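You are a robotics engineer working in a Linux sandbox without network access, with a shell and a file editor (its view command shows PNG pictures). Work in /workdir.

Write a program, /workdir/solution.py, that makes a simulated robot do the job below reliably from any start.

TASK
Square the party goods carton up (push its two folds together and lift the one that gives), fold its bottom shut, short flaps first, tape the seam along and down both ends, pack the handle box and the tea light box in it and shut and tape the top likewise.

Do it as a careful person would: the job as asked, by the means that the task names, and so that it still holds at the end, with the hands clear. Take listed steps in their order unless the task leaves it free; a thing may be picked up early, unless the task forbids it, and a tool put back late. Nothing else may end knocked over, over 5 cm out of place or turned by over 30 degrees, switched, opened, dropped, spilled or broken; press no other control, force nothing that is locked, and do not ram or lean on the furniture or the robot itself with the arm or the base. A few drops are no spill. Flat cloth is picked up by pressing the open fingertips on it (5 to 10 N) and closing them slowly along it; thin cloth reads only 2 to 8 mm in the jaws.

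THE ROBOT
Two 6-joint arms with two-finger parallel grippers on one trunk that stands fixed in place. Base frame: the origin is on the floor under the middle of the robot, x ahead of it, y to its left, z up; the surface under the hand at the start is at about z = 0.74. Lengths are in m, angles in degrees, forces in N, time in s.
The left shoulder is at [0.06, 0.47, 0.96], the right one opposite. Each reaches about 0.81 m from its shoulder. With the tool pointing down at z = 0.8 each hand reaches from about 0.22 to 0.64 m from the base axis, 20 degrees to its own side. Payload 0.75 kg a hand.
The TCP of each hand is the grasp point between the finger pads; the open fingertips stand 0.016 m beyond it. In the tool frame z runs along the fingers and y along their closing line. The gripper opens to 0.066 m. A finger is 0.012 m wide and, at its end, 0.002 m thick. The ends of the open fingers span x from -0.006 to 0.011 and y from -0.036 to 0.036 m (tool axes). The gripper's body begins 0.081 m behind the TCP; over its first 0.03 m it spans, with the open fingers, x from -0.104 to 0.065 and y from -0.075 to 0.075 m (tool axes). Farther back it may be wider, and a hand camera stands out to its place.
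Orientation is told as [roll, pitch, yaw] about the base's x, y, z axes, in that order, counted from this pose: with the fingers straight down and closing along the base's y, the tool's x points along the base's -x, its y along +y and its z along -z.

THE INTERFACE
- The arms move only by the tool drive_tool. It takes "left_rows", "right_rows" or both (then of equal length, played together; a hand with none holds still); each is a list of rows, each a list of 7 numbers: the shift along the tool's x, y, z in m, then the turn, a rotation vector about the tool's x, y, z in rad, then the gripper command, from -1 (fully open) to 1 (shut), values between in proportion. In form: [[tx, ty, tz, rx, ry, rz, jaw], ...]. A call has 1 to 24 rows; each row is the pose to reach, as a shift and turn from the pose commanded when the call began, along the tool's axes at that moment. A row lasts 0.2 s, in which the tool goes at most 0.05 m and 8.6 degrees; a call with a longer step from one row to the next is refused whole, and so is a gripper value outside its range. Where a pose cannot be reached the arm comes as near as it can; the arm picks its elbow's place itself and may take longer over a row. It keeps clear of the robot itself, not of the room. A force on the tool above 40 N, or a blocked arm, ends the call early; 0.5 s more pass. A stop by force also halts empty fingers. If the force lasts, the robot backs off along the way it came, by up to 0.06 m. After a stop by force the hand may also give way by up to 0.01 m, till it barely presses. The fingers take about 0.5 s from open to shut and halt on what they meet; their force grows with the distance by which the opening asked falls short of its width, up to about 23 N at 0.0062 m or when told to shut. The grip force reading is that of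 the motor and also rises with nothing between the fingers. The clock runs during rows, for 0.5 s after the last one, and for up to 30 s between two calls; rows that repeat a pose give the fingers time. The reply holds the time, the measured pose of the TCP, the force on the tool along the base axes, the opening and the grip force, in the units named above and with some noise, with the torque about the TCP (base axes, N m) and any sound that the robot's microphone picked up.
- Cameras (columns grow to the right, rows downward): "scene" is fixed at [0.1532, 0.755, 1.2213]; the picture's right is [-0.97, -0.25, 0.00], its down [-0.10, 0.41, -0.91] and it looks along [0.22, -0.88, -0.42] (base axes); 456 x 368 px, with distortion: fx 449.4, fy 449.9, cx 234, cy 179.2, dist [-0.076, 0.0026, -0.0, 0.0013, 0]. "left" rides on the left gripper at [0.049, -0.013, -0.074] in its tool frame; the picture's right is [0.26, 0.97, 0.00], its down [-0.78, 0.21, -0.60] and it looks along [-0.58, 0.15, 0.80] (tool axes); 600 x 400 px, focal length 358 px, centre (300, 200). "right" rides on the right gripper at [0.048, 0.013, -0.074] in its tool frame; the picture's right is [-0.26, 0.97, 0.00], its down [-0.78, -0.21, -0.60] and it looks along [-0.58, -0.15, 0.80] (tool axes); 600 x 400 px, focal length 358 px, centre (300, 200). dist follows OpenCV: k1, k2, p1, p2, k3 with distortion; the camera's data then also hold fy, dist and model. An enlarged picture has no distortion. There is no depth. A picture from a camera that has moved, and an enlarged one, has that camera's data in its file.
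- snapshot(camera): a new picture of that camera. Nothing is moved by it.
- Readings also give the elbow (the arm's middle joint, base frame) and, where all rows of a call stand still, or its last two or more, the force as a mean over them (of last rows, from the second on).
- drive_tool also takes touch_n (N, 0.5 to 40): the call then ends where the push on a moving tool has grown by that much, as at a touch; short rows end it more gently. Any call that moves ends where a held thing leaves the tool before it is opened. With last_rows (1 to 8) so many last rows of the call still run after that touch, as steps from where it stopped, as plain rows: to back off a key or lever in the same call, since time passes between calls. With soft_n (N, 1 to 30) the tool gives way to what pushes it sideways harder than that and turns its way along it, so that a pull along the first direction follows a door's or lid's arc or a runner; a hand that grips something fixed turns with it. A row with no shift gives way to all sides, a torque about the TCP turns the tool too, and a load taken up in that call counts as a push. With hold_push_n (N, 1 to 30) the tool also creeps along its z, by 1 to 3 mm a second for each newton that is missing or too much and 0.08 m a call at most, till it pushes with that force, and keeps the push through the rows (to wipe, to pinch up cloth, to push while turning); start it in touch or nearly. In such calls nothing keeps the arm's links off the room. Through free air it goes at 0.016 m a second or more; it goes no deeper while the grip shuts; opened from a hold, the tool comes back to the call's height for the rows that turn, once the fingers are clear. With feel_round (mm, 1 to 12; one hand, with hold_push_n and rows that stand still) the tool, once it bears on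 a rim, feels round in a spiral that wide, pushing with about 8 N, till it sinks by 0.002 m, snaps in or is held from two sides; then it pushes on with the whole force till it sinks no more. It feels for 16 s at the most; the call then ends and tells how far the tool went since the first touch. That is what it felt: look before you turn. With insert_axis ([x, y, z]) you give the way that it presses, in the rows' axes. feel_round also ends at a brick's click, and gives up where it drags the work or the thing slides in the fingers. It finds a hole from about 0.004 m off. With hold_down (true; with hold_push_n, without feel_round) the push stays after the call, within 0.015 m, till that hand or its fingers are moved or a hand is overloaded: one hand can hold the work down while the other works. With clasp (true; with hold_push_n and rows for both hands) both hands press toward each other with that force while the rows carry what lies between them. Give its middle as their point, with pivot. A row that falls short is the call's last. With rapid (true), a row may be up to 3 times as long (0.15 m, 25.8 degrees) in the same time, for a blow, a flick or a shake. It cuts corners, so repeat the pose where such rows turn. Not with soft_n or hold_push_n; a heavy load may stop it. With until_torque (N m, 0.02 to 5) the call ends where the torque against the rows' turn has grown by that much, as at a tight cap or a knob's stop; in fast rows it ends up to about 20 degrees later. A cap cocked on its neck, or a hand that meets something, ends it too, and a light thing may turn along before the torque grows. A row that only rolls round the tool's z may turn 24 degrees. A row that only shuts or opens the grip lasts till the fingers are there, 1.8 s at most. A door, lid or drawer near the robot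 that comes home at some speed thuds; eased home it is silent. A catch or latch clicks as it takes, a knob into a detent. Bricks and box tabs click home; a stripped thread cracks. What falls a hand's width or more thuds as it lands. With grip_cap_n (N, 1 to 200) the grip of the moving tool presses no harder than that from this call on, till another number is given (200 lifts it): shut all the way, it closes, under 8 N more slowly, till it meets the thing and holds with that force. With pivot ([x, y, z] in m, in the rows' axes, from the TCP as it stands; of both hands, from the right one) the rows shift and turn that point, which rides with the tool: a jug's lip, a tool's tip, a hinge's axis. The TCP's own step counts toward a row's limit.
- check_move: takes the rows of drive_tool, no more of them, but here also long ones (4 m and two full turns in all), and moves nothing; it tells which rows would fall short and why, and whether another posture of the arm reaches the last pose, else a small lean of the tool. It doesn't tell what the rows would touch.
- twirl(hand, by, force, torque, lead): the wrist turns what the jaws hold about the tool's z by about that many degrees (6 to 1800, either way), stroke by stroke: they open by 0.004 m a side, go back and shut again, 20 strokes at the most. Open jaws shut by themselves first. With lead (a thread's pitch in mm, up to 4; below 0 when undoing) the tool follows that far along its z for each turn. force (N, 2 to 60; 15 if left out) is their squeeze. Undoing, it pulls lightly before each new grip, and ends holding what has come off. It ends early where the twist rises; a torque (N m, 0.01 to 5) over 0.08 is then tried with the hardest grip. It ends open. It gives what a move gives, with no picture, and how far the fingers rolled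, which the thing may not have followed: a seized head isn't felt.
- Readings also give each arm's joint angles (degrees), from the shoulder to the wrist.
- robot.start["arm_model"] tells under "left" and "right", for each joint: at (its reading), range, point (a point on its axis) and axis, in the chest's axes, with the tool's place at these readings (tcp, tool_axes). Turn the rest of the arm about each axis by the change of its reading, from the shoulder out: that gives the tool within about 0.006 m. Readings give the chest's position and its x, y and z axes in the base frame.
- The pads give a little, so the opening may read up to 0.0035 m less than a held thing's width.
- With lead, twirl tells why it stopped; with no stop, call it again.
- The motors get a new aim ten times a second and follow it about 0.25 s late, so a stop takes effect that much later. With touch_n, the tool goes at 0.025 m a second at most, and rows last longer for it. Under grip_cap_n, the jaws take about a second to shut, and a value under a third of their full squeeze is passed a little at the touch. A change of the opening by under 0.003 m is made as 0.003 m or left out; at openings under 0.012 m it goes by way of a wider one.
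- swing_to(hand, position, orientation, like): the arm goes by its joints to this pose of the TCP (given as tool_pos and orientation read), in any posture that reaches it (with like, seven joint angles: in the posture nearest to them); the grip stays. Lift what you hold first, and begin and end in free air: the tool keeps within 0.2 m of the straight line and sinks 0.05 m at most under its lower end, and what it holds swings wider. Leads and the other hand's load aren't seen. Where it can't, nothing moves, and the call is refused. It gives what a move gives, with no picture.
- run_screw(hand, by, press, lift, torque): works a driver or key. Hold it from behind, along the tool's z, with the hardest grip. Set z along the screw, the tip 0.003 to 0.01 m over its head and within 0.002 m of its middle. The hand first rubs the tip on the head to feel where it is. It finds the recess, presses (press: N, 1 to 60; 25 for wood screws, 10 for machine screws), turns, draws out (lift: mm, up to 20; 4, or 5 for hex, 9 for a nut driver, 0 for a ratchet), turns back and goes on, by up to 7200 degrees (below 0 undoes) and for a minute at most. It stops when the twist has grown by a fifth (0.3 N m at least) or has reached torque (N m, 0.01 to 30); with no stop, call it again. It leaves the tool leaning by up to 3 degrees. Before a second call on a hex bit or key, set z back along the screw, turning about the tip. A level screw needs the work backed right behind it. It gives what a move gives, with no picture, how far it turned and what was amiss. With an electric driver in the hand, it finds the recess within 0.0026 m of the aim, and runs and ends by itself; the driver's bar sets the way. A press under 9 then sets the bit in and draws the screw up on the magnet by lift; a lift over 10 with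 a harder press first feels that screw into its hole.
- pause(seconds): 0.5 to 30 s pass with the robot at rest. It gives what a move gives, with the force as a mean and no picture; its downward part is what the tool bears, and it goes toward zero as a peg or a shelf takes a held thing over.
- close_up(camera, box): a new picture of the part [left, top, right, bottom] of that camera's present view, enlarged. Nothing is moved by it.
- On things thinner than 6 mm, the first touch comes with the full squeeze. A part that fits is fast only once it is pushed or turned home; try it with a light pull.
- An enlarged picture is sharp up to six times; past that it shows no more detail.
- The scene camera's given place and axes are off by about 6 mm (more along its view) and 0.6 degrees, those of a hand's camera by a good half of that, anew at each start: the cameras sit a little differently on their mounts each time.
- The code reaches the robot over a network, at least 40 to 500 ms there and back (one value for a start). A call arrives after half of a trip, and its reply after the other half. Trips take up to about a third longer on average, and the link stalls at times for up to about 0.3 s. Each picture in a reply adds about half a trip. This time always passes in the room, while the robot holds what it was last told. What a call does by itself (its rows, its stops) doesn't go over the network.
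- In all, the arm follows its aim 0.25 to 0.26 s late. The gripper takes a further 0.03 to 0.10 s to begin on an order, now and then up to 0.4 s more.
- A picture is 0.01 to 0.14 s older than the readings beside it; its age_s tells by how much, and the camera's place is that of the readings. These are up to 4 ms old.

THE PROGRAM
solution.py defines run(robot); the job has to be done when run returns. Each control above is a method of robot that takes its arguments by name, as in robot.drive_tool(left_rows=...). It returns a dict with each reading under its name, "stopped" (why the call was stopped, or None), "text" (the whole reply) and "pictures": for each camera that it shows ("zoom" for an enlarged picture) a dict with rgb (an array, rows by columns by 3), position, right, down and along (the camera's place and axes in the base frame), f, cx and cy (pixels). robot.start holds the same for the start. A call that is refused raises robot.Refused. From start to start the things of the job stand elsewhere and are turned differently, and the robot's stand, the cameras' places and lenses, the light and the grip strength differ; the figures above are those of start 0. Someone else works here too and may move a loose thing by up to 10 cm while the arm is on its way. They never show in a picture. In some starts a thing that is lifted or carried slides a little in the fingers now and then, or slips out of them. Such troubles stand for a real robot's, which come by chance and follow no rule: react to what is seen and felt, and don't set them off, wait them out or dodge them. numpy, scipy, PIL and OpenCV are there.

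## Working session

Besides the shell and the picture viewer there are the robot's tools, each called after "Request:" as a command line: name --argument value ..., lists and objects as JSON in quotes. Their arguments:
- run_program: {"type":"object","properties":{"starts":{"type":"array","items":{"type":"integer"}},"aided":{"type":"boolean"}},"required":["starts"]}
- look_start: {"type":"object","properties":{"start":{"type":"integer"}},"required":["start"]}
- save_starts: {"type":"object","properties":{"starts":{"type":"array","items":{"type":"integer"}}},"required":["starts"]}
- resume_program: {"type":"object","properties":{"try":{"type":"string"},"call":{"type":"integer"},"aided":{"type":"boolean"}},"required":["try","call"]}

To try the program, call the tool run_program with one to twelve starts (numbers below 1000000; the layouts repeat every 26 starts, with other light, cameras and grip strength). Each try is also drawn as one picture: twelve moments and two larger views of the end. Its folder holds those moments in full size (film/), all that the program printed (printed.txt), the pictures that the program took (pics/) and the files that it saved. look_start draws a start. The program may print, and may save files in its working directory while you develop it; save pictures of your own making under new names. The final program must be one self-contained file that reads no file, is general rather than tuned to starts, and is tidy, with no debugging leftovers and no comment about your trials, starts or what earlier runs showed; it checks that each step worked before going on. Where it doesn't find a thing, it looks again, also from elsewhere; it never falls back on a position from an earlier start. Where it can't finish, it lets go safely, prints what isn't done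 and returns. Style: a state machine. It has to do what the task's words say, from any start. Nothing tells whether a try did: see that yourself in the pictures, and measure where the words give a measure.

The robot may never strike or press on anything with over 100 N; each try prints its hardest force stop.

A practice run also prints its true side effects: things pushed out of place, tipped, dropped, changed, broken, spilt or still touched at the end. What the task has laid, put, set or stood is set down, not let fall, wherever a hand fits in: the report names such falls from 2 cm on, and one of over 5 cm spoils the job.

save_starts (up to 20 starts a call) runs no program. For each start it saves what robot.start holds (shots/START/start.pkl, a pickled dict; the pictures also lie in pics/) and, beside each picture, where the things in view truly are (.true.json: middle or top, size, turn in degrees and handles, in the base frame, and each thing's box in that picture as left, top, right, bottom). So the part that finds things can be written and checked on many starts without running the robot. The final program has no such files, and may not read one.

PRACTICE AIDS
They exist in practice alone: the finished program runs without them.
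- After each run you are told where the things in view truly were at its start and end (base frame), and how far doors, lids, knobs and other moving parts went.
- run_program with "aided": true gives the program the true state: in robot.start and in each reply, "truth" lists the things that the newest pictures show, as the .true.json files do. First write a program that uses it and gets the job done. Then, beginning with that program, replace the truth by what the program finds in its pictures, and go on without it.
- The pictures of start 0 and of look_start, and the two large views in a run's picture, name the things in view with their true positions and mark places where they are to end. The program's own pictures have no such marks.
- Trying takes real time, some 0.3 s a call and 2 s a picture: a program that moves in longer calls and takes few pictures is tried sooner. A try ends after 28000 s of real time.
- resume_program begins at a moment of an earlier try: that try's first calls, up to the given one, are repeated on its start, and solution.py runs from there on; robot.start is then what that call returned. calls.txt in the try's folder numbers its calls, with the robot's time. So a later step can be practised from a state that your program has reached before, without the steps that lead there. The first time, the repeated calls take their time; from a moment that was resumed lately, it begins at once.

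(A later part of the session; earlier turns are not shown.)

```bash
cd /workdir; cat src/f_job.py
```

```text
# ---------------------------------------------------------------------------- the job

WORK = {"bottom": Place(0.395, -0.045, 90), "top": Place(0.365, -0.045, 90)}
TAPING = {"bottom": Place(0.365, -0.125, 167), "top": Place(0.39, -0.11, 167)}
TURNED_OVER = Place(0.365, -0.125, 177)
GUN_AREA, BLANK_AREA, BOX_AREA = vec(0.47, -0.61, TABLE), vec(0.40, -0.22, TABLE), vec(0.45, 0.14, TABLE)
LOOKS = ((0, 0.56, vec(0, 0, 0)), (25, 0.6, vec(-0.02, 0.05, 0)), (-25, 0.52, vec(0.04, -0.05, 0)))
OPENINGS = (0.020, 0.0165, 0.0235)
STEPS = ("square the carton up", "fold the bottom shut", "tape the bottom", "pack the handle box",
         "pack the tea light box", "fold the top shut", "tape the top", "put the tape gun back")
MOST_VISITS, MOST_TROUBLES, MOST_PASSES = 9, 12, 3


class Job:
    """The state machine. Each state returns the name of the next one, or None at the end."""

    def __init__(self, robot):
        self.arms = Arms(robot)
        self.eyes = Eyes(self.arms)
        self.work = CartonWork(self.arms)
        self.box_work = BoxWork(self.arms, self.eyes)
        self.gun_work = GunWork(self.arms, self.eyes)
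        self.taping = None
        self.end = "bottom"
        self.carton = self.gun = self.gun_home = self.blank_goal = None
        self.boxes, self.parked = {}, set()
        self.done, self.visits = set(), Counter()
        self.state = self.failed = "survey"

    def run(self):
        while self.state:
            self.step()
        missing = [step for step in STEPS if step not in self.done]
        print("Not done: " + "; ".join(missing) if missing else "The carton is packed, shut and taped.")

    def step(self):
        state = self.state
        self.visits[self.end, state] += 1
        if self.visited(state) > (MOST_TROUBLES if state == "recover" else MOST_VISITS):
            self.state = "give_up"
            return
        try:
            self.state = getattr(self, state)()
        except Trouble as trouble:
            print(f"{state}: {trouble}")
            self.failed = self.failed if state == "recover" else state
            self.state = None if state == "give_up" else "recover"

    def visited(self, state):
        return self.visits[self.end, state]

    def to_pack(self):
        return [name for name in BOX_SIZES if "pack the " + name not in self.done]

    # ------------------------------------------------------------------------ looking

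    def see(self, target, find, hands=HANDS, azimuth=100):
        """Turns the hands' cameras on target and calls find; where that fails, looks from elsewhere."""
        for turn, distance, shift in LOOKS:
            self.arms.swing(**{hand: viewpoint(hand, target + shift, azimuth + turn, distance) for hand in hands})
            try:
                return find()
            except Unseen as unseen:
                last = unseen
        raise last

    def see_gun(self):
        self.gun = self.see(self.gun.point(-0.03, z=TABLE) if self.gun else GUN_AREA, self.eyes.gun, ("right",), -125)
        return self.gun

    def see_box(self, name):
        self.boxes.update(self.see(self.boxes[name].point(z=TABLE),
                                   lambda: self.eyes.boxes([name], ("left", "scene")), ("left",)))
        return self.boxes[name]

    def see_lying(self):
        target = self.carton.point(-0.05, z=TABLE + 0.04) if self.carton else BLANK_AREA
        self.carton, opening = self.see(target, lambda: self.eyes.lying(flat=not self.visited("square_up")))
        return opening

    def see_standing(self, *stages, hands=HANDS):
        seen = self.see(self.carton.point(z=RIM[self.end] - 0.06),
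                        lambda: self.eyes.standing(self.carton, self.end, stages, hands + ("scene",)), hands)
        self.carton = seen.place
        return seen

    # ------------------------------------------------------------------------ making ready

    def survey(self):
        self.gun_home = self.see_gun()
        self.blank_goal = Place(0.39, max(-0.09, self.gun.y + 0.503), 90)
        return "make_room"

    def make_room(self):
        """Moves each box that lies in the way, or where it cannot be taken for packing, to the left."""
        self.boxes = self.see(BOX_AREA, lambda: self.eyes.boxes(BOX_SIZES))
        for name in sorted(self.boxes, key=lambda name: self.boxes[name].x):
            room = self.outline(name)[:, 1].min() - self.blank_goal.y
            if room < (0.235 if name in self.parked else 0.26) or not packing_grasp(name, self.boxes[name]):
                self.park(name)
                return "make_room"
        return "place_blank"

    def outline(self, name):
        return self.boxes[name].corners(*BOX_SIZES[name][:2])

    def park(self, name):
        place, others = self.boxes[name], [self.outline(other) for other in self.to_pack() if other != name]
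        slots = [Place(x, self.blank_goal.y + y, 0) for y in (0.305, 0.345, 0.385)
                 for x in (0.365, 0.55, 0.34, 0.58, 0.61, 0.46)]
        slots = [slot for slot in slots if packing_grasp(name, slot)
                 and all(gap_between(slot.corners(*BOX_SIZES[name][:2]), other) > 0.03 for other in others)]
        for grasp in (grasp for grasp in ANY_GRASP if can_grasp(name, place, grasp)):
            for slot, turn in itertools.product(slots, (0, 180)):
                slot, level = slot._replace(yaw=turn), grasp._replace(roll=0)
                if can_grasp(name, slot, level):
                    print("park", name, place, grasp, slot)
                    self.box_work.pick(name, place, grasp)
                    self.box_work.put(slot, level)
                    self.boxes[name] = slot
                    self.parked.add(name)
                    return
        raise Trouble(f"the {name} cannot be moved out of the way")

    def place_blank(self):
        """Slides the flat carton to where both hands reach its folds."""
        goal = self.blank_goal
        if self.see_lying() > 45:
            return "stand_up"
        if self.carton.distance(goal) < 0.02 and abs(self.carton.yaw - goal.yaw) < 7:
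            return "square_up"
        if self.work.drag(self.carton, goal, {"left": 0.07, "right": -0.2}):
            self.carton = goal
            return "place_blank"
        nearer = Place(min(self.carton.x, goal.x), goal.y, self.carton.yaw)
        if self.work.drag(self.carton, nearer, {"right": BLANK_MIDDLE}):
            self.carton = nearer
            return "place_blank"
        raise Trouble("the flat carton is out of reach")

    # ------------------------------------------------------------------------ shaping the carton

    def square_up(self):
        self.work.raise_fold(self.carton, OPENINGS[(self.visited("square_up") - 1) % len(OPENINGS)])
        return "stand_up"

    def stand_up(self):
        """Rolls the opened carton off its side, so that it stands with its bottom up."""
        opening = self.see_lying()
        if opening < 45:
            return "place_blank"
        self.done.add("square the carton up")
        middle = Place(*self.carton.point(-HALF_WIDTH * cosd(opening))[:2], self.carton.yaw)
        self.work.roll(middle, WORK["bottom"], STAND_UP)
        self.carton = WORK["bottom"]
        return "fold_short_flaps"

    def fold_short_flaps(self):
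        """Folds the short flaps in till they stay below the rim by themselves."""
        folded = min(self.see_standing(UPRIGHT, BROKEN, CREASED).short_flaps)
        if folded > 75:
            return "turn_for_taping"
        if folded < 20 and self.visited("fold_short_flaps") % 2:
            self.work.break_short_flaps(self.carton, RIM[self.end])
        else:
            self.work.crease_short_flaps(self.carton, RIM[self.end])
        return "fold_short_flaps"

    def steer_to(self, goal, stage):
        """Takes the carton to goal; tells whether it was there already."""
        carton = self.see_standing(stage).place
        if carton.distance(goal) < 0.015 and abs(carton.yaw - goal.yaw) < 6:
            return True
        self.work.steer(carton, goal, RIM[self.end])
        self.carton = goal
        return False

    def turn_for_taping(self):
        return "fold_long_flaps" if self.steer_to(TAPING[self.end], CREASED) else "turn_for_taping"

    def fold_long_flaps(self):
        if self.visited("fold_long_flaps") > 1:
            self.see_standing(CREASED, SPRUNG)
        self.work.shut_long_flaps(self.carton, RIM[self.end])
        if min(self.see_standing(CLOSED, SPRUNG, hands=("right",)).long_flaps) < 70:
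            raise Trouble("a long flap has escaped the hand")
        self.done.add(f"fold the {self.end} shut")
        return "take_gun"

    # ------------------------------------------------------------------------ taping

    def take_gun(self):
        """The gun's home is where it was found, or where someone else has since moved it."""
        self.gun = self.gun_work.take(self.see_gun())
        if self.taping is None or ("put the tape gun back" in self.done and self.gun.distance(self.gun_home) > 0.05):
            self.gun_home = self.gun
        self.done.discard("put the tape gun back")
        if self.taping is None or self.taping.end != self.end:
            self.taping = Taping(self.arms, self.eyes, self.carton, self.end)
        self.gun_work.carry_out()
        return "tape_far_end"

    def tape_far_end(self):
        """Tapes up the far wall and on to the seam, till the tape holds the flaps for the left hand."""
        taping = self.taping
        taping.line_up(self.carton)
        self.carton = taping.carton
        taping.wall("far", taping.up_far_wall)
        taping.over_far_edge()
        if not taping.rips["top"]:
            raise Trouble("the tape has not stuck on the seam")
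        return "tape_seam"

    def tape_seam(self):
        self.work.lift_left()
        self.work.watch_from_left(self.carton, TOP[self.end])
        self.taping.watch()
        self.taping.roll_to(0.025, watched=True)
        self.work.steady(self.carton, TOP[self.end])
        self.taping.roll_to(0.085)
        return "tape_near_end"

    def tape_near_end(self):
        self.taping.off_near_edge()
        self.taping.wall("near", self.taping.down_near_wall)
        self.taping.cut()
        return "check_tape"

    def check_tape(self):
        """The seam has to look taped, and the tape must have been heard to stick on both walls."""
        self.work.lift_left()
        self.work.watch_from_left(self.carton, TOP[self.end])
        self.carton, bare = self.eyes.bare_seam(self.carton, self.end)
        print("rips", dict(self.taping.rips))
        if bare < 0.008 and min(self.taping.rips["far"], self.taping.rips["near"]) >= 2:
            self.done.add(f"tape the {self.end}")
        elif self.visited("check_tape") < MOST_PASSES:
            return "hold_seam"
        return "return_gun"

    def hold_seam(self):
        """Puts the left hand back astride the seam for another run of the gun."""
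        self.arms.move(right=SKEWED, step=0.025, turn=5)
        self.see_standing(CLOSED, hands=("left",))
        self.work.hold_seam(self.carton, TOP[self.end])
        return "tape_far_end"

    def return_gun(self):
        self.gun_work.carry_back()
        self.gun_work.put_back(self.gun_home, self.taping.roller)
        self.gun = self.gun_home
        return "check_gun_home"

    def check_gun_home(self):
        gun = self.see_gun()
        if gun.distance(self.gun_home) < 0.04 and abs(gun.yaw - self.gun_home.yaw) < 22:
            self.done.add("put the tape gun back")
        elif self.visited("check_gun_home") < MOST_PASSES:
            self.gun_work.slide(gun, self.gun_home)
            return "check_gun_home"
        return "turn_over" if self.end == "bottom" else "finish"

    # ------------------------------------------------------------------------ packing

    def turn_over(self):
        self.work.roll(self.see_standing(CLOSED, SPRUNG).place, TURNED_OVER, TURN_OVER)
        self.carton, self.end = TURNED_OVER, "top"
        return "turn_back"

    def turn_back(self):
        return "pack" if self.steer_to(WORK["top"], UPRIGHT) else "turn_back"

    def pack(self):
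        name = self.to_pack()[0]
        carton, place = self.see_standing(UPRIGHT).place, self.see_box(name)
        if not packing_grasp(name, place):
            self.park(name)
            return "pack"
        self.box_work.pick(name, place, packing_grasp(name, place))
        self.box_work.pack(carton, 20 if len(self.to_pack()) == 2 else -15)
        return "check_packed"

    def check_packed(self):
        name = self.to_pack()[0]
        self.box_work.look_into(self.carton)
        if self.eyes.packed(name, self.carton):
            self.done.add("pack the " + name)
        return "pack" if self.to_pack() else "fold_short_flaps"

    def finish(self):
        if min(self.see_standing(CLOSED, SPRUNG).long_flaps) < 70:
            self.done -= {"fold the top shut", "tape the top"}
        return None

    # ------------------------------------------------------------------------ when something goes wrong

    def recover(self):
        """Frees the hands and names the state that takes the failed one up again."""
        self.box_work.set_down()
        if self.failed not in GUN_STATES:
            self.arms.retreat()
            return RESUMING.get(self.failed, self.failed)
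        taped = self.taping is not None and self.taping.end == self.end and self.taping.rips["top"] > 0
        if self.failed == "take_gun" or not holds_gun(self.arms):
            self.gun_work.lay_down()
            self.arms.retreat(("right",))
            return "check_gun_home" if self.failed == "return_gun" else "take_gun"
        if self.failed == "return_gun":
            return "return_gun"
        self.taping.withdraw()
        if self.failed == "tape_far_end" or not taped:
            return "tape_far_end"
        self.work.lift_left()
        return "hold_seam"

    def give_up(self):
        self.box_work.set_down()
        if holds_gun(self.arms) and self.taping:
            self.taping.withdraw()
            self.return_gun()
        self.arms.retreat()
        return None


GUN_STATES = ("take_gun", "tape_far_end", "tape_seam", "tape_near_end", "check_tape", "hold_seam", "return_gun")
RESUMING = {"square_up": "place_blank", "pack": "check_packed"}


def run(robot):
    Job(robot).run()
```

```bash
cd /workdir; cat src/b_eyes.py
```

```text
# ---------------------------------------------------------------------------- pictures

# Each colour as (log red/green, log blue/green) from grey, and how far it spreads along and across that.
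COLOURS = {"mat": ((-0.25, -0.24), 0.10, 0.08), "card": ((0.22, -0.38), 0.11, 0.08), "tape": ((0.42, -0.88), 0.2, 0.1),
           "orange": ((0.74, -0.85), 0.3, 0.11), "purple": ((0.38, 0.62), 0.25, 0.12), "blue": ((-0.5, 0.38), 0.22, 0.12),
           "grey": ((0.03, -0.01), 0.09, 0.08)}


def colour_shares(rgb):
    """How much each pixel looks like each colour, with grey split into "light" and "dark", as on the robot."""
    level = np.log(cv2.GaussianBlur(rgb.astype(np.float32), (0, 0), 0.7) + 4)
    chroma = level[..., [0, 2]] - level[..., [1]]
    greys = chroma[(np.linalg.norm(chroma, axis=2) < 0.16) & (level[..., 1] > 3.2)]
    chroma = chroma - (np.median(greys, axis=0) if len(greys) > 500 else 0)
    fits = {}
    for name, (centre, along, across) in COLOURS.items():
        a, b = unit(centre)
        offset = (chroma - centre) @ np.array([[a / along, -b / across], [b / along, a / across]])
        fits[name] = (1 + (offset ** 2).sum(axis=2) / 4) ** -4
    total = sum(fits.values()) / np.clip((level.max(axis=2) - 2.6) / 0.5, 1e-6, 1)
    shares = {name: (fit / total).astype(np.float32) for name, fit in fits.items()}
    grey, light = shares.pop("grey"), np.clip((level[..., 1] - 4.65) / 0.3, 0, 1)
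    return dict(shares, light=grey * light, dark=grey * (1 - light))


class View:
    """A picture with its camera. A hand's camera is truly turned by some degrees about that hand."""

    def __init__(self, picture, hand_position=None):
        self.position = vec(*picture["position"])
        self.axes = np.array([picture[axis] for axis in ("right", "down", "along")], float).T
        self.focal = vec(picture["f"], picture.get("fy", picture["f"]))
        self.centre = vec(picture["cx"], picture["cy"]) - 0.5
        self.rgb = np.ascontiguousarray(picture["rgb"])
        if picture.get("dist") is not None:
            matrix = np.block([[np.diag(self.focal), self.centre[:, None]], [UP]])
            self.rgb = cv2.undistort(self.rgb, matrix, vec(*picture["dist"]))
        self.on_hand = hand_position is not None
        self.pivot = hand_position if self.on_hand else self.position
        turn, shift = (math.radians(3), 0.005) if self.on_hand else (math.radians(0.45), 0.005)
        self.slack = vec(turn, turn, turn, shift, shift, shift, 0.6)
        self.shares = colour_shares(self.rgb)
        self.clear = np.ones(self.rgb.shape[:2], np.float32)

    def camera(self, correction=None):
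        """The camera's place and axes; a correction holds a turn, a shift and the swelling of outlines."""
        if correction is None:
            return self.position, self.axes
        turn = turned(correction[:3])
        return self.pivot + turn @ (self.position - self.pivot) + correction[3:6], turn @ self.axes

    def pinned(self, correction, shift):
        """This view with its camera corrected, and then free only to shift by about so much."""
        view = copy.copy(self)
        view.position, view.axes = self.camera(correction)
        view.on_hand, view.slack = False, vec(1e-4, 1e-4, 1e-4, shift, shift, shift, 0.5)
        return view

    def project(self, points, correction=None):
        position, axes = self.camera(correction)
        local = (points - position) @ axes
        return np.where(local[..., 2:] > 0.02, local[..., :2] / np.maximum(local[..., 2:], 0.02), 9) * self.focal + self.centre

    def rays(self, pixels, correction=None):
        position, axes = self.camera(correction)
        flat = (pixels - self.centre) / self.focal
        return position, np.concatenate([flat, np.ones_like(flat[..., :1])], axis=-1) @ axes.T

    def covers(self, faces, pixels, correction):
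        """Which of the pixels show one of the faces."""
        position, rays = self.rays(pixels, correction)
        normals = np.cross(faces[:, 1], faces[:, 2])
        duals = np.linalg.inv(np.stack([faces[:, 1], faces[:, 2], normals], axis=-1))
        start, step = np.einsum("fij,fj->fi", duals, position - faces[:, 0]), np.einsum("fij,nj->nfi", duals, rays)
        depth = -start[:, 2] / np.where(np.abs(step[..., 2]) > 1e-9, step[..., 2], 1e-9)
        inside = np.abs(start[:, :2] + depth[..., None] * step[..., :2] - 0.5).max(axis=2) <= 0.5
        return (inside & (depth > 0)).any(axis=1)

    def evidence(self, colours):
        """How much each pixel speaks for a thing, by the weights in colours; other colours speak against it."""
        others = sum(share for name, share in self.shares.items() if name not in colours)
        return (sum(weight * self.shares[name] for name, weight in colours.items())
                - cv2.morphologyEx(others, cv2.MORPH_OPEN, np.ones((5, 5))))


def sample(image, pixels):
    """The image's values at the pixels, with 0 outside it."""
    return ndimage.map_coordinates(image, [pixels[..., 1], pixels[..., 0]], order=1, cval=0.0)


# ---------------------------------------------------------------------------- models of the things

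# A model gives, for its own measures, a thing's faces in its own frame: each as a corner and two edges.
Model = namedtuple("Model", "faces colours")


def cuboid(low, high):
    low, edges = vec(*low), np.diag(vec(*high) - vec(*low))
    return [(low + far * edges[i], edges[i - 1], edges[i - 2]) for i in range(3) for far in (0, 1)]


def drum(x, y, radius, low, high):
    rim = [vec(x, y, high) + radius * heading(angle) for angle in range(0, 361, 30)]
    return ([(a, b - a, (low - high) * UP) for a, b in zip(rim, rim[1:])]
            + [(rim[i], rim[i + 1] - rim[i], rim[i + 7] - rim[i]) for i in range(6)])


def box_model(name):
    length, width, height = BOX_SIZES[name]
    faces = cuboid((-length / 2, -width / 2, TABLE), (length / 2, width / 2, TABLE + height))
    return Model(lambda: faces, {BOX_COLOURS[name]: 1, "dark": 0.3, "light": 0, "tape": 0})


def gun_faces():
    return drum(0, 0, 0.0535, TABLE + 0.005, TABLE + 0.053) + cuboid((-0.188, -0.0365, TABLE + 0.013),
                                                                     (-0.062, -0.0165, TABLE + 0.045))


def finger_faces(length):
    """The ends of the open fingers, in the tool's frame."""
    return [(vec(-0.0016, side * 0.033, 0.016), vec(0.0102, 0, 0), length * vec(x, side * y, -1))
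            for side in (-1, 1) for x, y in ((0.208, 0.423), (0.3, 0), (-0.171, 0))]


def tape_faces():
    """The gun's tape, from the roll to round the roller."""
    low = GUN_ROLLER[2] - TAPE_WIDTH / 2
    route = [vec(0.047, 0.025, low)] + [vec(*GUN_ROLLER[:2], low) + ROLLER_RADIUS * heading(angle)
                                        for angle in range(-150, 31, 45)]
    return [(a, b - a, TAPE_WIDTH * UP) for a, b in zip(route, route[1:])]


def moved(faces, origin, axes):
    faces = np.array(faces) @ axes.T
    faces[:, 0] += origin
    return faces


def tube_faces(opening):
    """The carton on its front wall, opened by an angle; flat, it is the blank."""
    corner, length = vec(0.1225, -FLAP - WALL / 2, TABLE + 0.002), vec(0, 2 * FLAP + WALL, 0)
    long, short = vec(-0.245, 0, 0), vec(-0.173 * cosd(opening), 0, 0.173 * sind(opening) + 0.003)
    return [(corner, long, length), (corner, short, length), (corner + short, long, length),
            (corner + long, short, length)]


def standing_faces(end, skew, left, right, near, far):
    """The standing carton, out of square by skew, with its upper flaps folded in by these angles."""
    along, across = vec(HALF_LENGTH - 0.001, 0, 0), (HALF_WIDTH - 0.001) * heading(90 + skew)
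    corners = [a * along + b * across for a, b in ((1, -1), (1, 1), (-1, 1), (-1, -1), (1, -1))]
    faces = [(corners[0] + TABLE * UP, -2 * along, 2 * across)] if end == "top" else []
    for a, b, angle, lift in zip(corners, corners[1:], (left, near, right, far), (0, BOARD) * 2):
        hinge, inward = a + (RIM[end] + lift) * UP, np.cross(UP, unit(b - a))
        faces += [(hinge, b - a, (TABLE - hinge[2]) * UP),
                  (hinge, b - a, FLAP * (cosd(angle) * UP + sind(angle) * inward))]
    return faces


GUN_MODEL = Model(gun_faces, dict(blue=1, tape=1, orange=1, card=0, dark=0))
CARD = dict(card=1, tape=1, orange=0, dark=0)


def placed(model, values):
    """The model's faces in the base frame; values holds x, y, yaw and the model's own measures."""
    return moved(model.faces(*values[3:]), vec(*values[:2], 0), rot_z(values[2]))


def spots(faces, index, shares):
    return faces[index, 0] + np.einsum("ni,nij->nj", shares, faces[index, 1:])


# ---------------------------------------------------------------------------- fitting models to pictures

Fit = namedtuple("Fit", "values spread support edges corrections")


def search(model, views, xs, ys, yaws, measures=((),)):
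    """Of all these places and measures, those at which most of the model falls on its colours.

    A hand's camera is allowed to see the model somewhat off, as far as it may be turned.
    """
    step, middle = xs[1] - xs[0], vec(xs.mean(), ys.mean(), TABLE)
    maps, allowances = [], []
    for view in views:
        distance = np.linalg.norm(middle - view.position)
        maps.append(cv2.GaussianBlur(view.evidence(model.colours), (0, 0),
                                     0.3 * step * view.focal[0] / distance))
        offsets = np.mgrid[-6:7, -6:7] * step / (view.slack[0] * distance + view.slack[3])
        allowances.append(-0.03 * (offsets ** 2).sum(axis=0))
    shifts = np.stack(np.meshgrid(xs, ys, [0], indexing="ij"), axis=-1)
    random, best = np.random.default_rng(0), (-np.inf, None)
    for own in measures:
        faces = np.array(model.faces(*own))
        ends = np.cumsum(np.linalg.norm(np.cross(faces[:, 1], faces[:, 2]), axis=1))
        points = spots(faces, np.searchsorted(ends, np.linspace(0, ends[-1], 200)), random.beta(0.7, 0.7, (200, 2)))
        for yaw in yaws:
            cloud = shifts + points @ rot_z(yaw).T
            scores = sum(ndimage.grey_dilation(sample(image, view.project(cloud)).mean(axis=2), structure=allowance)
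                         for view, image, allowance in zip(views, maps, allowances))
            if scores.max() > best[0]:
                best = scores.max(), vec(*shifts.reshape(-1, 3)[scores.argmax(), :2], yaw, *own)
    return best[1]


def aim(view, faces, evidence):
    """The correction that turns a hand's camera so that the faces fall on their colours."""
    if not view.on_hand:
        return np.zeros(7)
    cell, span = 4, 11
    coarse = cv2.resize(evidence, None, fx=1 / cell, fy=1 / cell, interpolation=cv2.INTER_AREA)
    rows, columns = np.mgrid[-span:coarse.shape[0] + span, -span:coarse.shape[1] + span]
    pixels = np.stack([columns, rows], axis=-1).reshape(-1, 2) * cell + (cell - 1) / 2
    mask = view.covers(faces, pixels, None).reshape(rows.shape).astype(np.float32)
    scores = cv2.matchTemplate(mask, coarse, cv2.TM_CCORR) / (mask.sum() + 20)
    offsets = np.mgrid[span:-span - 1:-1, span:-span - 1:-1] * cell
    down, right = offsets.reshape(2, -1)[:, (scores - 0.15 * (offsets ** 2).sum(axis=0) / (span * cell) ** 2).argmax()]
    return np.concatenate([view.axes @ vec(down, -right, 0) / view.focal[0], np.zeros(4)])


def edge_spots(faces, spacing):
    """Points along all the faces' edges: the face, the shares of its two edges, and which edge it follows."""
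    found = [(index, np.roll((share, far), edge), edge) for index, face in enumerate(faces) for edge in (0, 1)
             for count in [math.ceil(np.linalg.norm(face[1 + edge]) / spacing)]
             for share in (np.arange(count) + 0.5) / count for far in (0, 1)]
    return [np.array(column) for column in zip(*found)]


def find_outline(view, evidence, faces, edges, correction, reach):
    """Follows the model's outline and looks across it, reach pixels each way, for where the colours end.

    Returns the points on the outline, their outward normals, how far out the colours end, and whether
    that was seen sharply. Where the thing is hidden, only a bound is known, and the offset is what breaks it.
    """
    index, shares, edge = edges
    points = spots(faces, index, shares)
    pixels = view.project(points, correction)
    tangents = view.project(points + 0.01 * faces[index, 1 + edge], correction) - pixels
    normals = tangents[:, ::-1] * (1, -1) / (np.linalg.norm(tangents, axis=1, keepdims=True) + 1e-9)
    side = (view.covers(faces, pixels - 1.5 * normals, correction).astype(int)
            - view.covers(faces, pixels + 1.5 * normals, correction))
    keep = np.flatnonzero((side != 0) & np.all((pixels > 2) & (pixels < vec(*evidence.shape[::-1]) - 3), axis=1))
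    normals = normals[keep] * side[keep, None]
    steps = np.linspace(-reach, reach, 41)
    profiles = sample(evidence, pixels[keep, None] + (steps[:, None] + correction[6]) * normals[:, None])
    sums = (np.cumsum(profiles, axis=1) - profiles / 2) * (steps[1] - steps[0])
    near_best = sums >= sums.max(axis=1, keepdims=True) - 0.35
    inner, outer = steps[near_best.argmax(axis=1)], steps[40 - near_best[:, ::-1].argmax(axis=1)]
    sharp = (outer - inner < 3.5) & (inner > -reach) & (outer < reach)
    return keep, normals, np.where(sharp, (inner + outer) / 2, np.clip(0, inner, outer)), sharp


def fit(model, views, start, slack, reaches=(24, 24, 16, 12, 8, 8, 6, 6, 6)):
    """Moves the model, and the cameras within their slack, till its outline lies on that in the views."""
    maps = [view.evidence(model.colours) for view in views]
    faces = placed(model, start)
    edges = edge_spots(faces, np.ptp(faces[:, 0], axis=0).max() / 35)
    count = len(start)
    slacks = np.concatenate([slack] + [view.slack for view in views])
    expected = np.concatenate([start, np.zeros(7 * len(views))])
    state = np.concatenate([start] + [aim(view, faces, image) for view, image in zip(views, maps)])
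    for reach in reaches:
        faces = placed(model, state[:count])
        nudged = [placed(model, state[:count] + 0.01 * nudge) for nudge in np.diag(slack)]
        normal, pull, agreeing, telling = np.eye(len(state)), (expected - state) / slacks, [], []
        for number, (view, image) in enumerate(zip(views, maps)):
            own = slice(count + 7 * number, count + 7 * number + 7)
            scale = max(1, 0.3 / np.linalg.norm(faces[:, 0].mean(axis=0) - view.position))
            keep, normals, offsets, sharp = find_outline(view, image, faces, edges, state[own], reach * scale)
            normals, offsets = normals / scale, offsets / scale
            index, shares = edges[0][keep], edges[1][keep]
            points = spots(faces, index, shares)
            tried = ([view.project(spots(other, index, shares), state[own]) for other in nudged]
                     + [view.project(points, state[own] + 0.01 * nudge) for nudge in np.diag(view.slack)])
            slopes = ((np.array(tried) - view.project(points, state[own])) * normals).sum(axis=2).T / 0.01
            slopes[:, -1] = view.slack[-1]
            rows = np.zeros((len(keep), len(state)))
            rows[:, :count], rows[:, own] = slopes[:, :count], slopes[:, count:]
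            used = sharp | (offsets != 0)
            weights = used * np.clip(1 - (offsets / (0.8 * reach)) ** 2, 0, 1) ** 2 * 12 / reach / (10 + used.sum() / 15)
            normal += rows.T @ (weights[:, None] * rows)
            pull += rows.T @ (weights * offsets)
            agreeing.append(np.sum(sharp & (np.abs(offsets) < 2.5)))
            telling.append(np.sum(sharp | (np.abs(offsets) >= 2.5)))
        state = state + slacks * np.linalg.solve(normal, pull)
    spread = slack * np.sqrt(np.diag(np.linalg.inv(normal))[:count])
    return Fit(state[:count], spread, sum(agreeing) / (sum(telling) + 5), agreeing, state[count:].reshape(-1, 7))


def around(value, span, step):
    return value + step * np.arange(-round(span / step), round(span / step) + 1)


ALONGS, ACROSSES = around(0, 0.12, 0.001), around(0, 0.075, 0.0005)


def from_above(view, image, carton, z):
    """The part of the image that shows the carton's top, in rows along the seam and columns across it."""
    grid = np.stack(np.meshgrid(ALONGS, ACROSSES, [z], indexing="ij"), axis=-1)[:, :, 0]
    return sample(image, view.project(carton.point() + grid @ rot_z(carton.yaw).T))


def darkness(view, carton, z, size):
    """How much darker the carton's top is in marks of up to this size than around them."""
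    level = np.log(from_above(view, view.rgb[..., 0].astype(np.float32), carton, z) + 4)
    return (ndimage.grey_closing(level, size) - level) * from_above(view, view.clear, carton, z)


def on_seam(view, carton, z):
    """The view with its camera moved so that the seam, bare or taped, lies where it should."""
    tape = from_above(view, view.shares["tape"], carton, z)
    band = 3 * ndimage.uniform_filter1d(tape, 96, axis=1) - 2 * ndimage.uniform_filter1d(tape, 144, axis=1)
    marks = np.minimum(darkness(view, carton, z, (1, 15)), 0.5) + 0.2 * band

    def strength(line):
        columns = (line[0] + sind(line[1]) * ALONGS - ACROSSES[0]) / 0.0005
        return sample(marks, np.stack([columns, np.arange(len(ALONGS))], axis=-1)).mean()

    shift, turn = max(itertools.product(around(0, 0.02, 0.0005), around(0, 6, 0.3)), key=strength)
    print("      seam %.0f %.1f %.2f" % (shift * 1e3, turn, strength((shift, turn))))
    if strength((shift, turn)) < 0.07:
        raise Unseen("the seam is not seen")
    seen, view = Place(*carton.point(0, shift)[:2], carton.yaw + turn), copy.copy(view)
    view.position, view.axes = carton.point(*seen.local(view.position)), rot_z(-turn) @ view.axes
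    return view


Standing = namedtuple("Standing", "place skew short_flaps long_flaps")

# How far the short and the long flaps are folded in at the stages of shutting one end.
UPRIGHT, BROKEN, CREASED, SPRUNG, CLOSED = (0, 0), (40, 0), (95, 0), (90, 50), (90, 90)


class Eyes:
    """Finds the things in fresh pictures."""

    def __init__(self, arms):
        self.arms = arms
        self.mounts = {hand: [] for hand in HANDS}

    def look(self, cameras=HANDS + ("scene",)):
        views = []
        for camera in cameras:
            picture = self.arms.call("snapshot", camera=camera)["pictures"][camera]
            views.append(self.hand_view(camera, picture) if camera in HANDS else View(picture))
        return views

    def hand_view(self, hand, picture):
        """The open fingers in the first pictures show how far the camera sits off its given place."""
        pose, mounts = self.arms.pose(hand), self.mounts[hand]
        view = View(picture, pose.p)
        if len(mounts) < 5 and self.arms.width(hand) > 0.065:
            fingers = Model(lambda: moved(finger_faces(0.03), pose.p, pose.R), dict(dark=1))
            found = fit(fingers, [view.pinned(None, 0.004)], np.zeros(3), vec(1e-6, 1e-6, 1e-4))
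            if found.support > 0.5:
                mounts.append(found.corrections[0, 3:6] @ pose.R)
        if mounts:
            view.position = view.position + pose.R @ np.median(mounts, axis=0)
        for corner, one, other in moved(finger_faces(0.05), pose.p, pose.R):
            outline = view.project(corner + np.array([0 * one, one, one + other, other])).astype(np.int32)
            cv2.fillConvexPoly(view.clear, outline, 0)
        view.clear = cv2.erode(view.clear, np.ones((17, 17)))
        return view

    @staticmethod
    def locate(name, model, views, starts, slack=(0.03, 0.03, 12), least=0.5, **options):
        """The best fit from these starts, if it is a good one."""
        found = max((fit(model, views, start, vec(*slack), **options) for start in starts), key=lambda one: one.support)
        if found.support < least or sum(found.edges) < 25 or found.spread[:2].max() > 0.015:
            raise Unseen(f"the {name} is not seen")
        return found

    def gun(self):
        views = self.look(("right", "scene"))
        start = search(GUN_MODEL, views, around(0.5, 0.26, 0.015), around(-0.6, 0.26, 0.015), around(12, 60, 10))
        return Place(*self.locate("tape gun", GUN_MODEL, views, [start]).values)

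    def gun_below(self, prior):
        views = self.look(("right",))
        start = search(GUN_MODEL, views, around(prior.x, 0.03, 0.006), around(prior.y, 0.03, 0.006), [prior.yaw])
        return Place(*self.locate("tape gun", GUN_MODEL, views, [start]).values)

    def boxes(self, names, cameras=HANDS + ("scene",)):
        views, places = self.look(cameras), {}
        for name in names:
            model = box_model(name)
            start = search(model, views, around(0.46, 0.28, 0.015), around(0.16, 0.32, 0.015), range(-90, 90, 15))
            places[name] = Place(*self.locate(name, model, views, [start]).values)
        return places

    def box_below(self, name, prior):
        model, views = box_model(name), self.look(("left",))
        start = search(model, views, around(prior.x, 0.04, 0.005), around(prior.y, 0.04, 0.005), around(prior.yaw, 12, 6))
        return Place(*self.locate(name, model, views, [start]).values)

    def packed(self, name, carton):
        """Whether the left hand, from above, sees the box's colour in the carton."""
        (view,), (length, width, height) = self.look(("left",)), BOX_SIZES[name]
        colour = from_above(view, view.shares[BOX_COLOURS[name]], carton, TABLE + 2 * BOARD + height)
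        print("      colour area", round(colour.sum() * 0.001 * 0.0005 / (length * width), 2))
        return colour.sum() * 0.001 * 0.0005 > 0.2 * length * width

    def lying(self, flat):
        """The carton on its side: the middle of the wall that it lies on, and how far it is open."""
        model, views = Model(tube_faces, CARD), self.look()
        start = search(model, views, around(0.42, 0.2, 0.02), around(-0.12, 0.26, 0.02), around(90, 42, 7),
                       [(2,)] if flat else [(2,), (30,), (55,), (76,)])
        values = self.locate("carton", model, views, [start], (0.03, 0.03, 12, 0.5 if flat else 15)).values
        return Place(*values[:3]), values[3]

    def standing(self, prior, end, stages, cameras=HANDS + ("scene",)):
        """The standing carton, which is at one of the stages, with how far it is out of square and its flaps' angles."""
        model, views = Model(lambda *own: standing_faces(end, *own), CARD), self.look(cameras)
        starts = [search(model, views, around(prior.x, 0.14, 0.014), around(prior.y, 0.14, 0.014),
                         around(prior.yaw, 40, 8), [(0, short, short, long, long)]) for short, long in stages]
        values = self.locate("carton", model, views, starts, (0.03, 0.03, 12, 6, 25, 25, 10, 10)).values
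        return Standing(Place(*values[:3]), values[3], values[4:6], values[6:])

    def shut(self, prior, end, cameras):
        """The shut carton, and the left hand's view of it with the camera set right by the seam."""
        model, views = Model(lambda: standing_faces(end, 0, 90, 90, 90, 90), CARD), self.look(cameras)
        found = self.locate("carton", model, views, [vec(*prior)], (0.012, 0.012, 2), least=0.3)
        carton = Place(*found.values)
        return carton, on_seam(views[0].pinned(found.corrections[0], 1e-4), carton, TOP[end])

    def roller(self, prior, end, guess):
        """The shut carton and the held gun's roller, as the left hand sees them from astride the seam."""
        carton, view = self.shut(prior, end, ("left", "scene"))
        hand = self.arms.pose("right")

        def held(swing, slide, nod):
            axes = hand.R @ rot_y(swing - 90) @ rot_z(nod) @ rot_x(180)
            return hand.p[2] * UP - axes @ (GUN_GRIP - vec(slide, 0, 0)), axes

        model = Model(lambda *own: moved(tape_faces(), *held(*own)), dict(tape=1, orange=1, card=-0.5, dark=0))
        swing = math.degrees(math.atan2(guess[0], guess[2]))
        start = search(model, [view], around(hand.p[0], 0.004, 0.004), around(hand.p[1], 0.004, 0.004), [0],
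                       itertools.product(around(swing, 30, 2), around(0.005, 0.036, 0.009), [0]))
        values = self.locate("roller", model, [view], [vec(*hand.p[:2], *start[2:])], (0.004, 0.004, 1e-4, 10, 0.015, 3),
                             reaches=(16, 12, 12, 8, 8, 6, 6)).values
        origin, axes = held(*values[3:])
        return carton, vec(*values[:2], 0) + origin + axes @ GUN_ROLLER

    def roller_on_top(self, prior, end, guess):
        """How far along and across the seam the roller is, by its black end as seen from the left."""
        carton, view = self.shut(prior, end, ("left",))
        dark = darkness(view, carton, TOP[end], (25, 50)) > 0.8
        window = (np.abs(ALONGS - guess) < 0.04) & (np.abs(ALONGS) < 0.1)
        rows, columns = np.nonzero(dark & window[:, None] & (np.abs(ACROSSES) > 0.003) & (ACROSSES > -0.066))
        if len(rows) < 40:
            raise Unseen("the roller is not seen")
        last = np.argsort(columns)[:20]
        return vec(ALONGS[rows[last]].mean(), ACROSSES[columns[last]].mean() + ROLLER_END)

    def bare_seam(self, prior, end):
        """The shut carton, and how much of its seam has no tape on it."""
        carton, view = self.shut(prior, end, ("left",))
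        seam = np.ix_(np.abs(ALONGS) < 0.112, np.abs(ACROSSES) < 0.018)
        tape, clear = (from_above(view, image, carton, TOP[end])[seam].mean(axis=1)
                       for image in (view.shares["tape"] + view.shares["orange"], view.clear))
        covered = tape > 0.4
        return carton, 0.001 * np.sum(~covered & (clear > 0.9))
```

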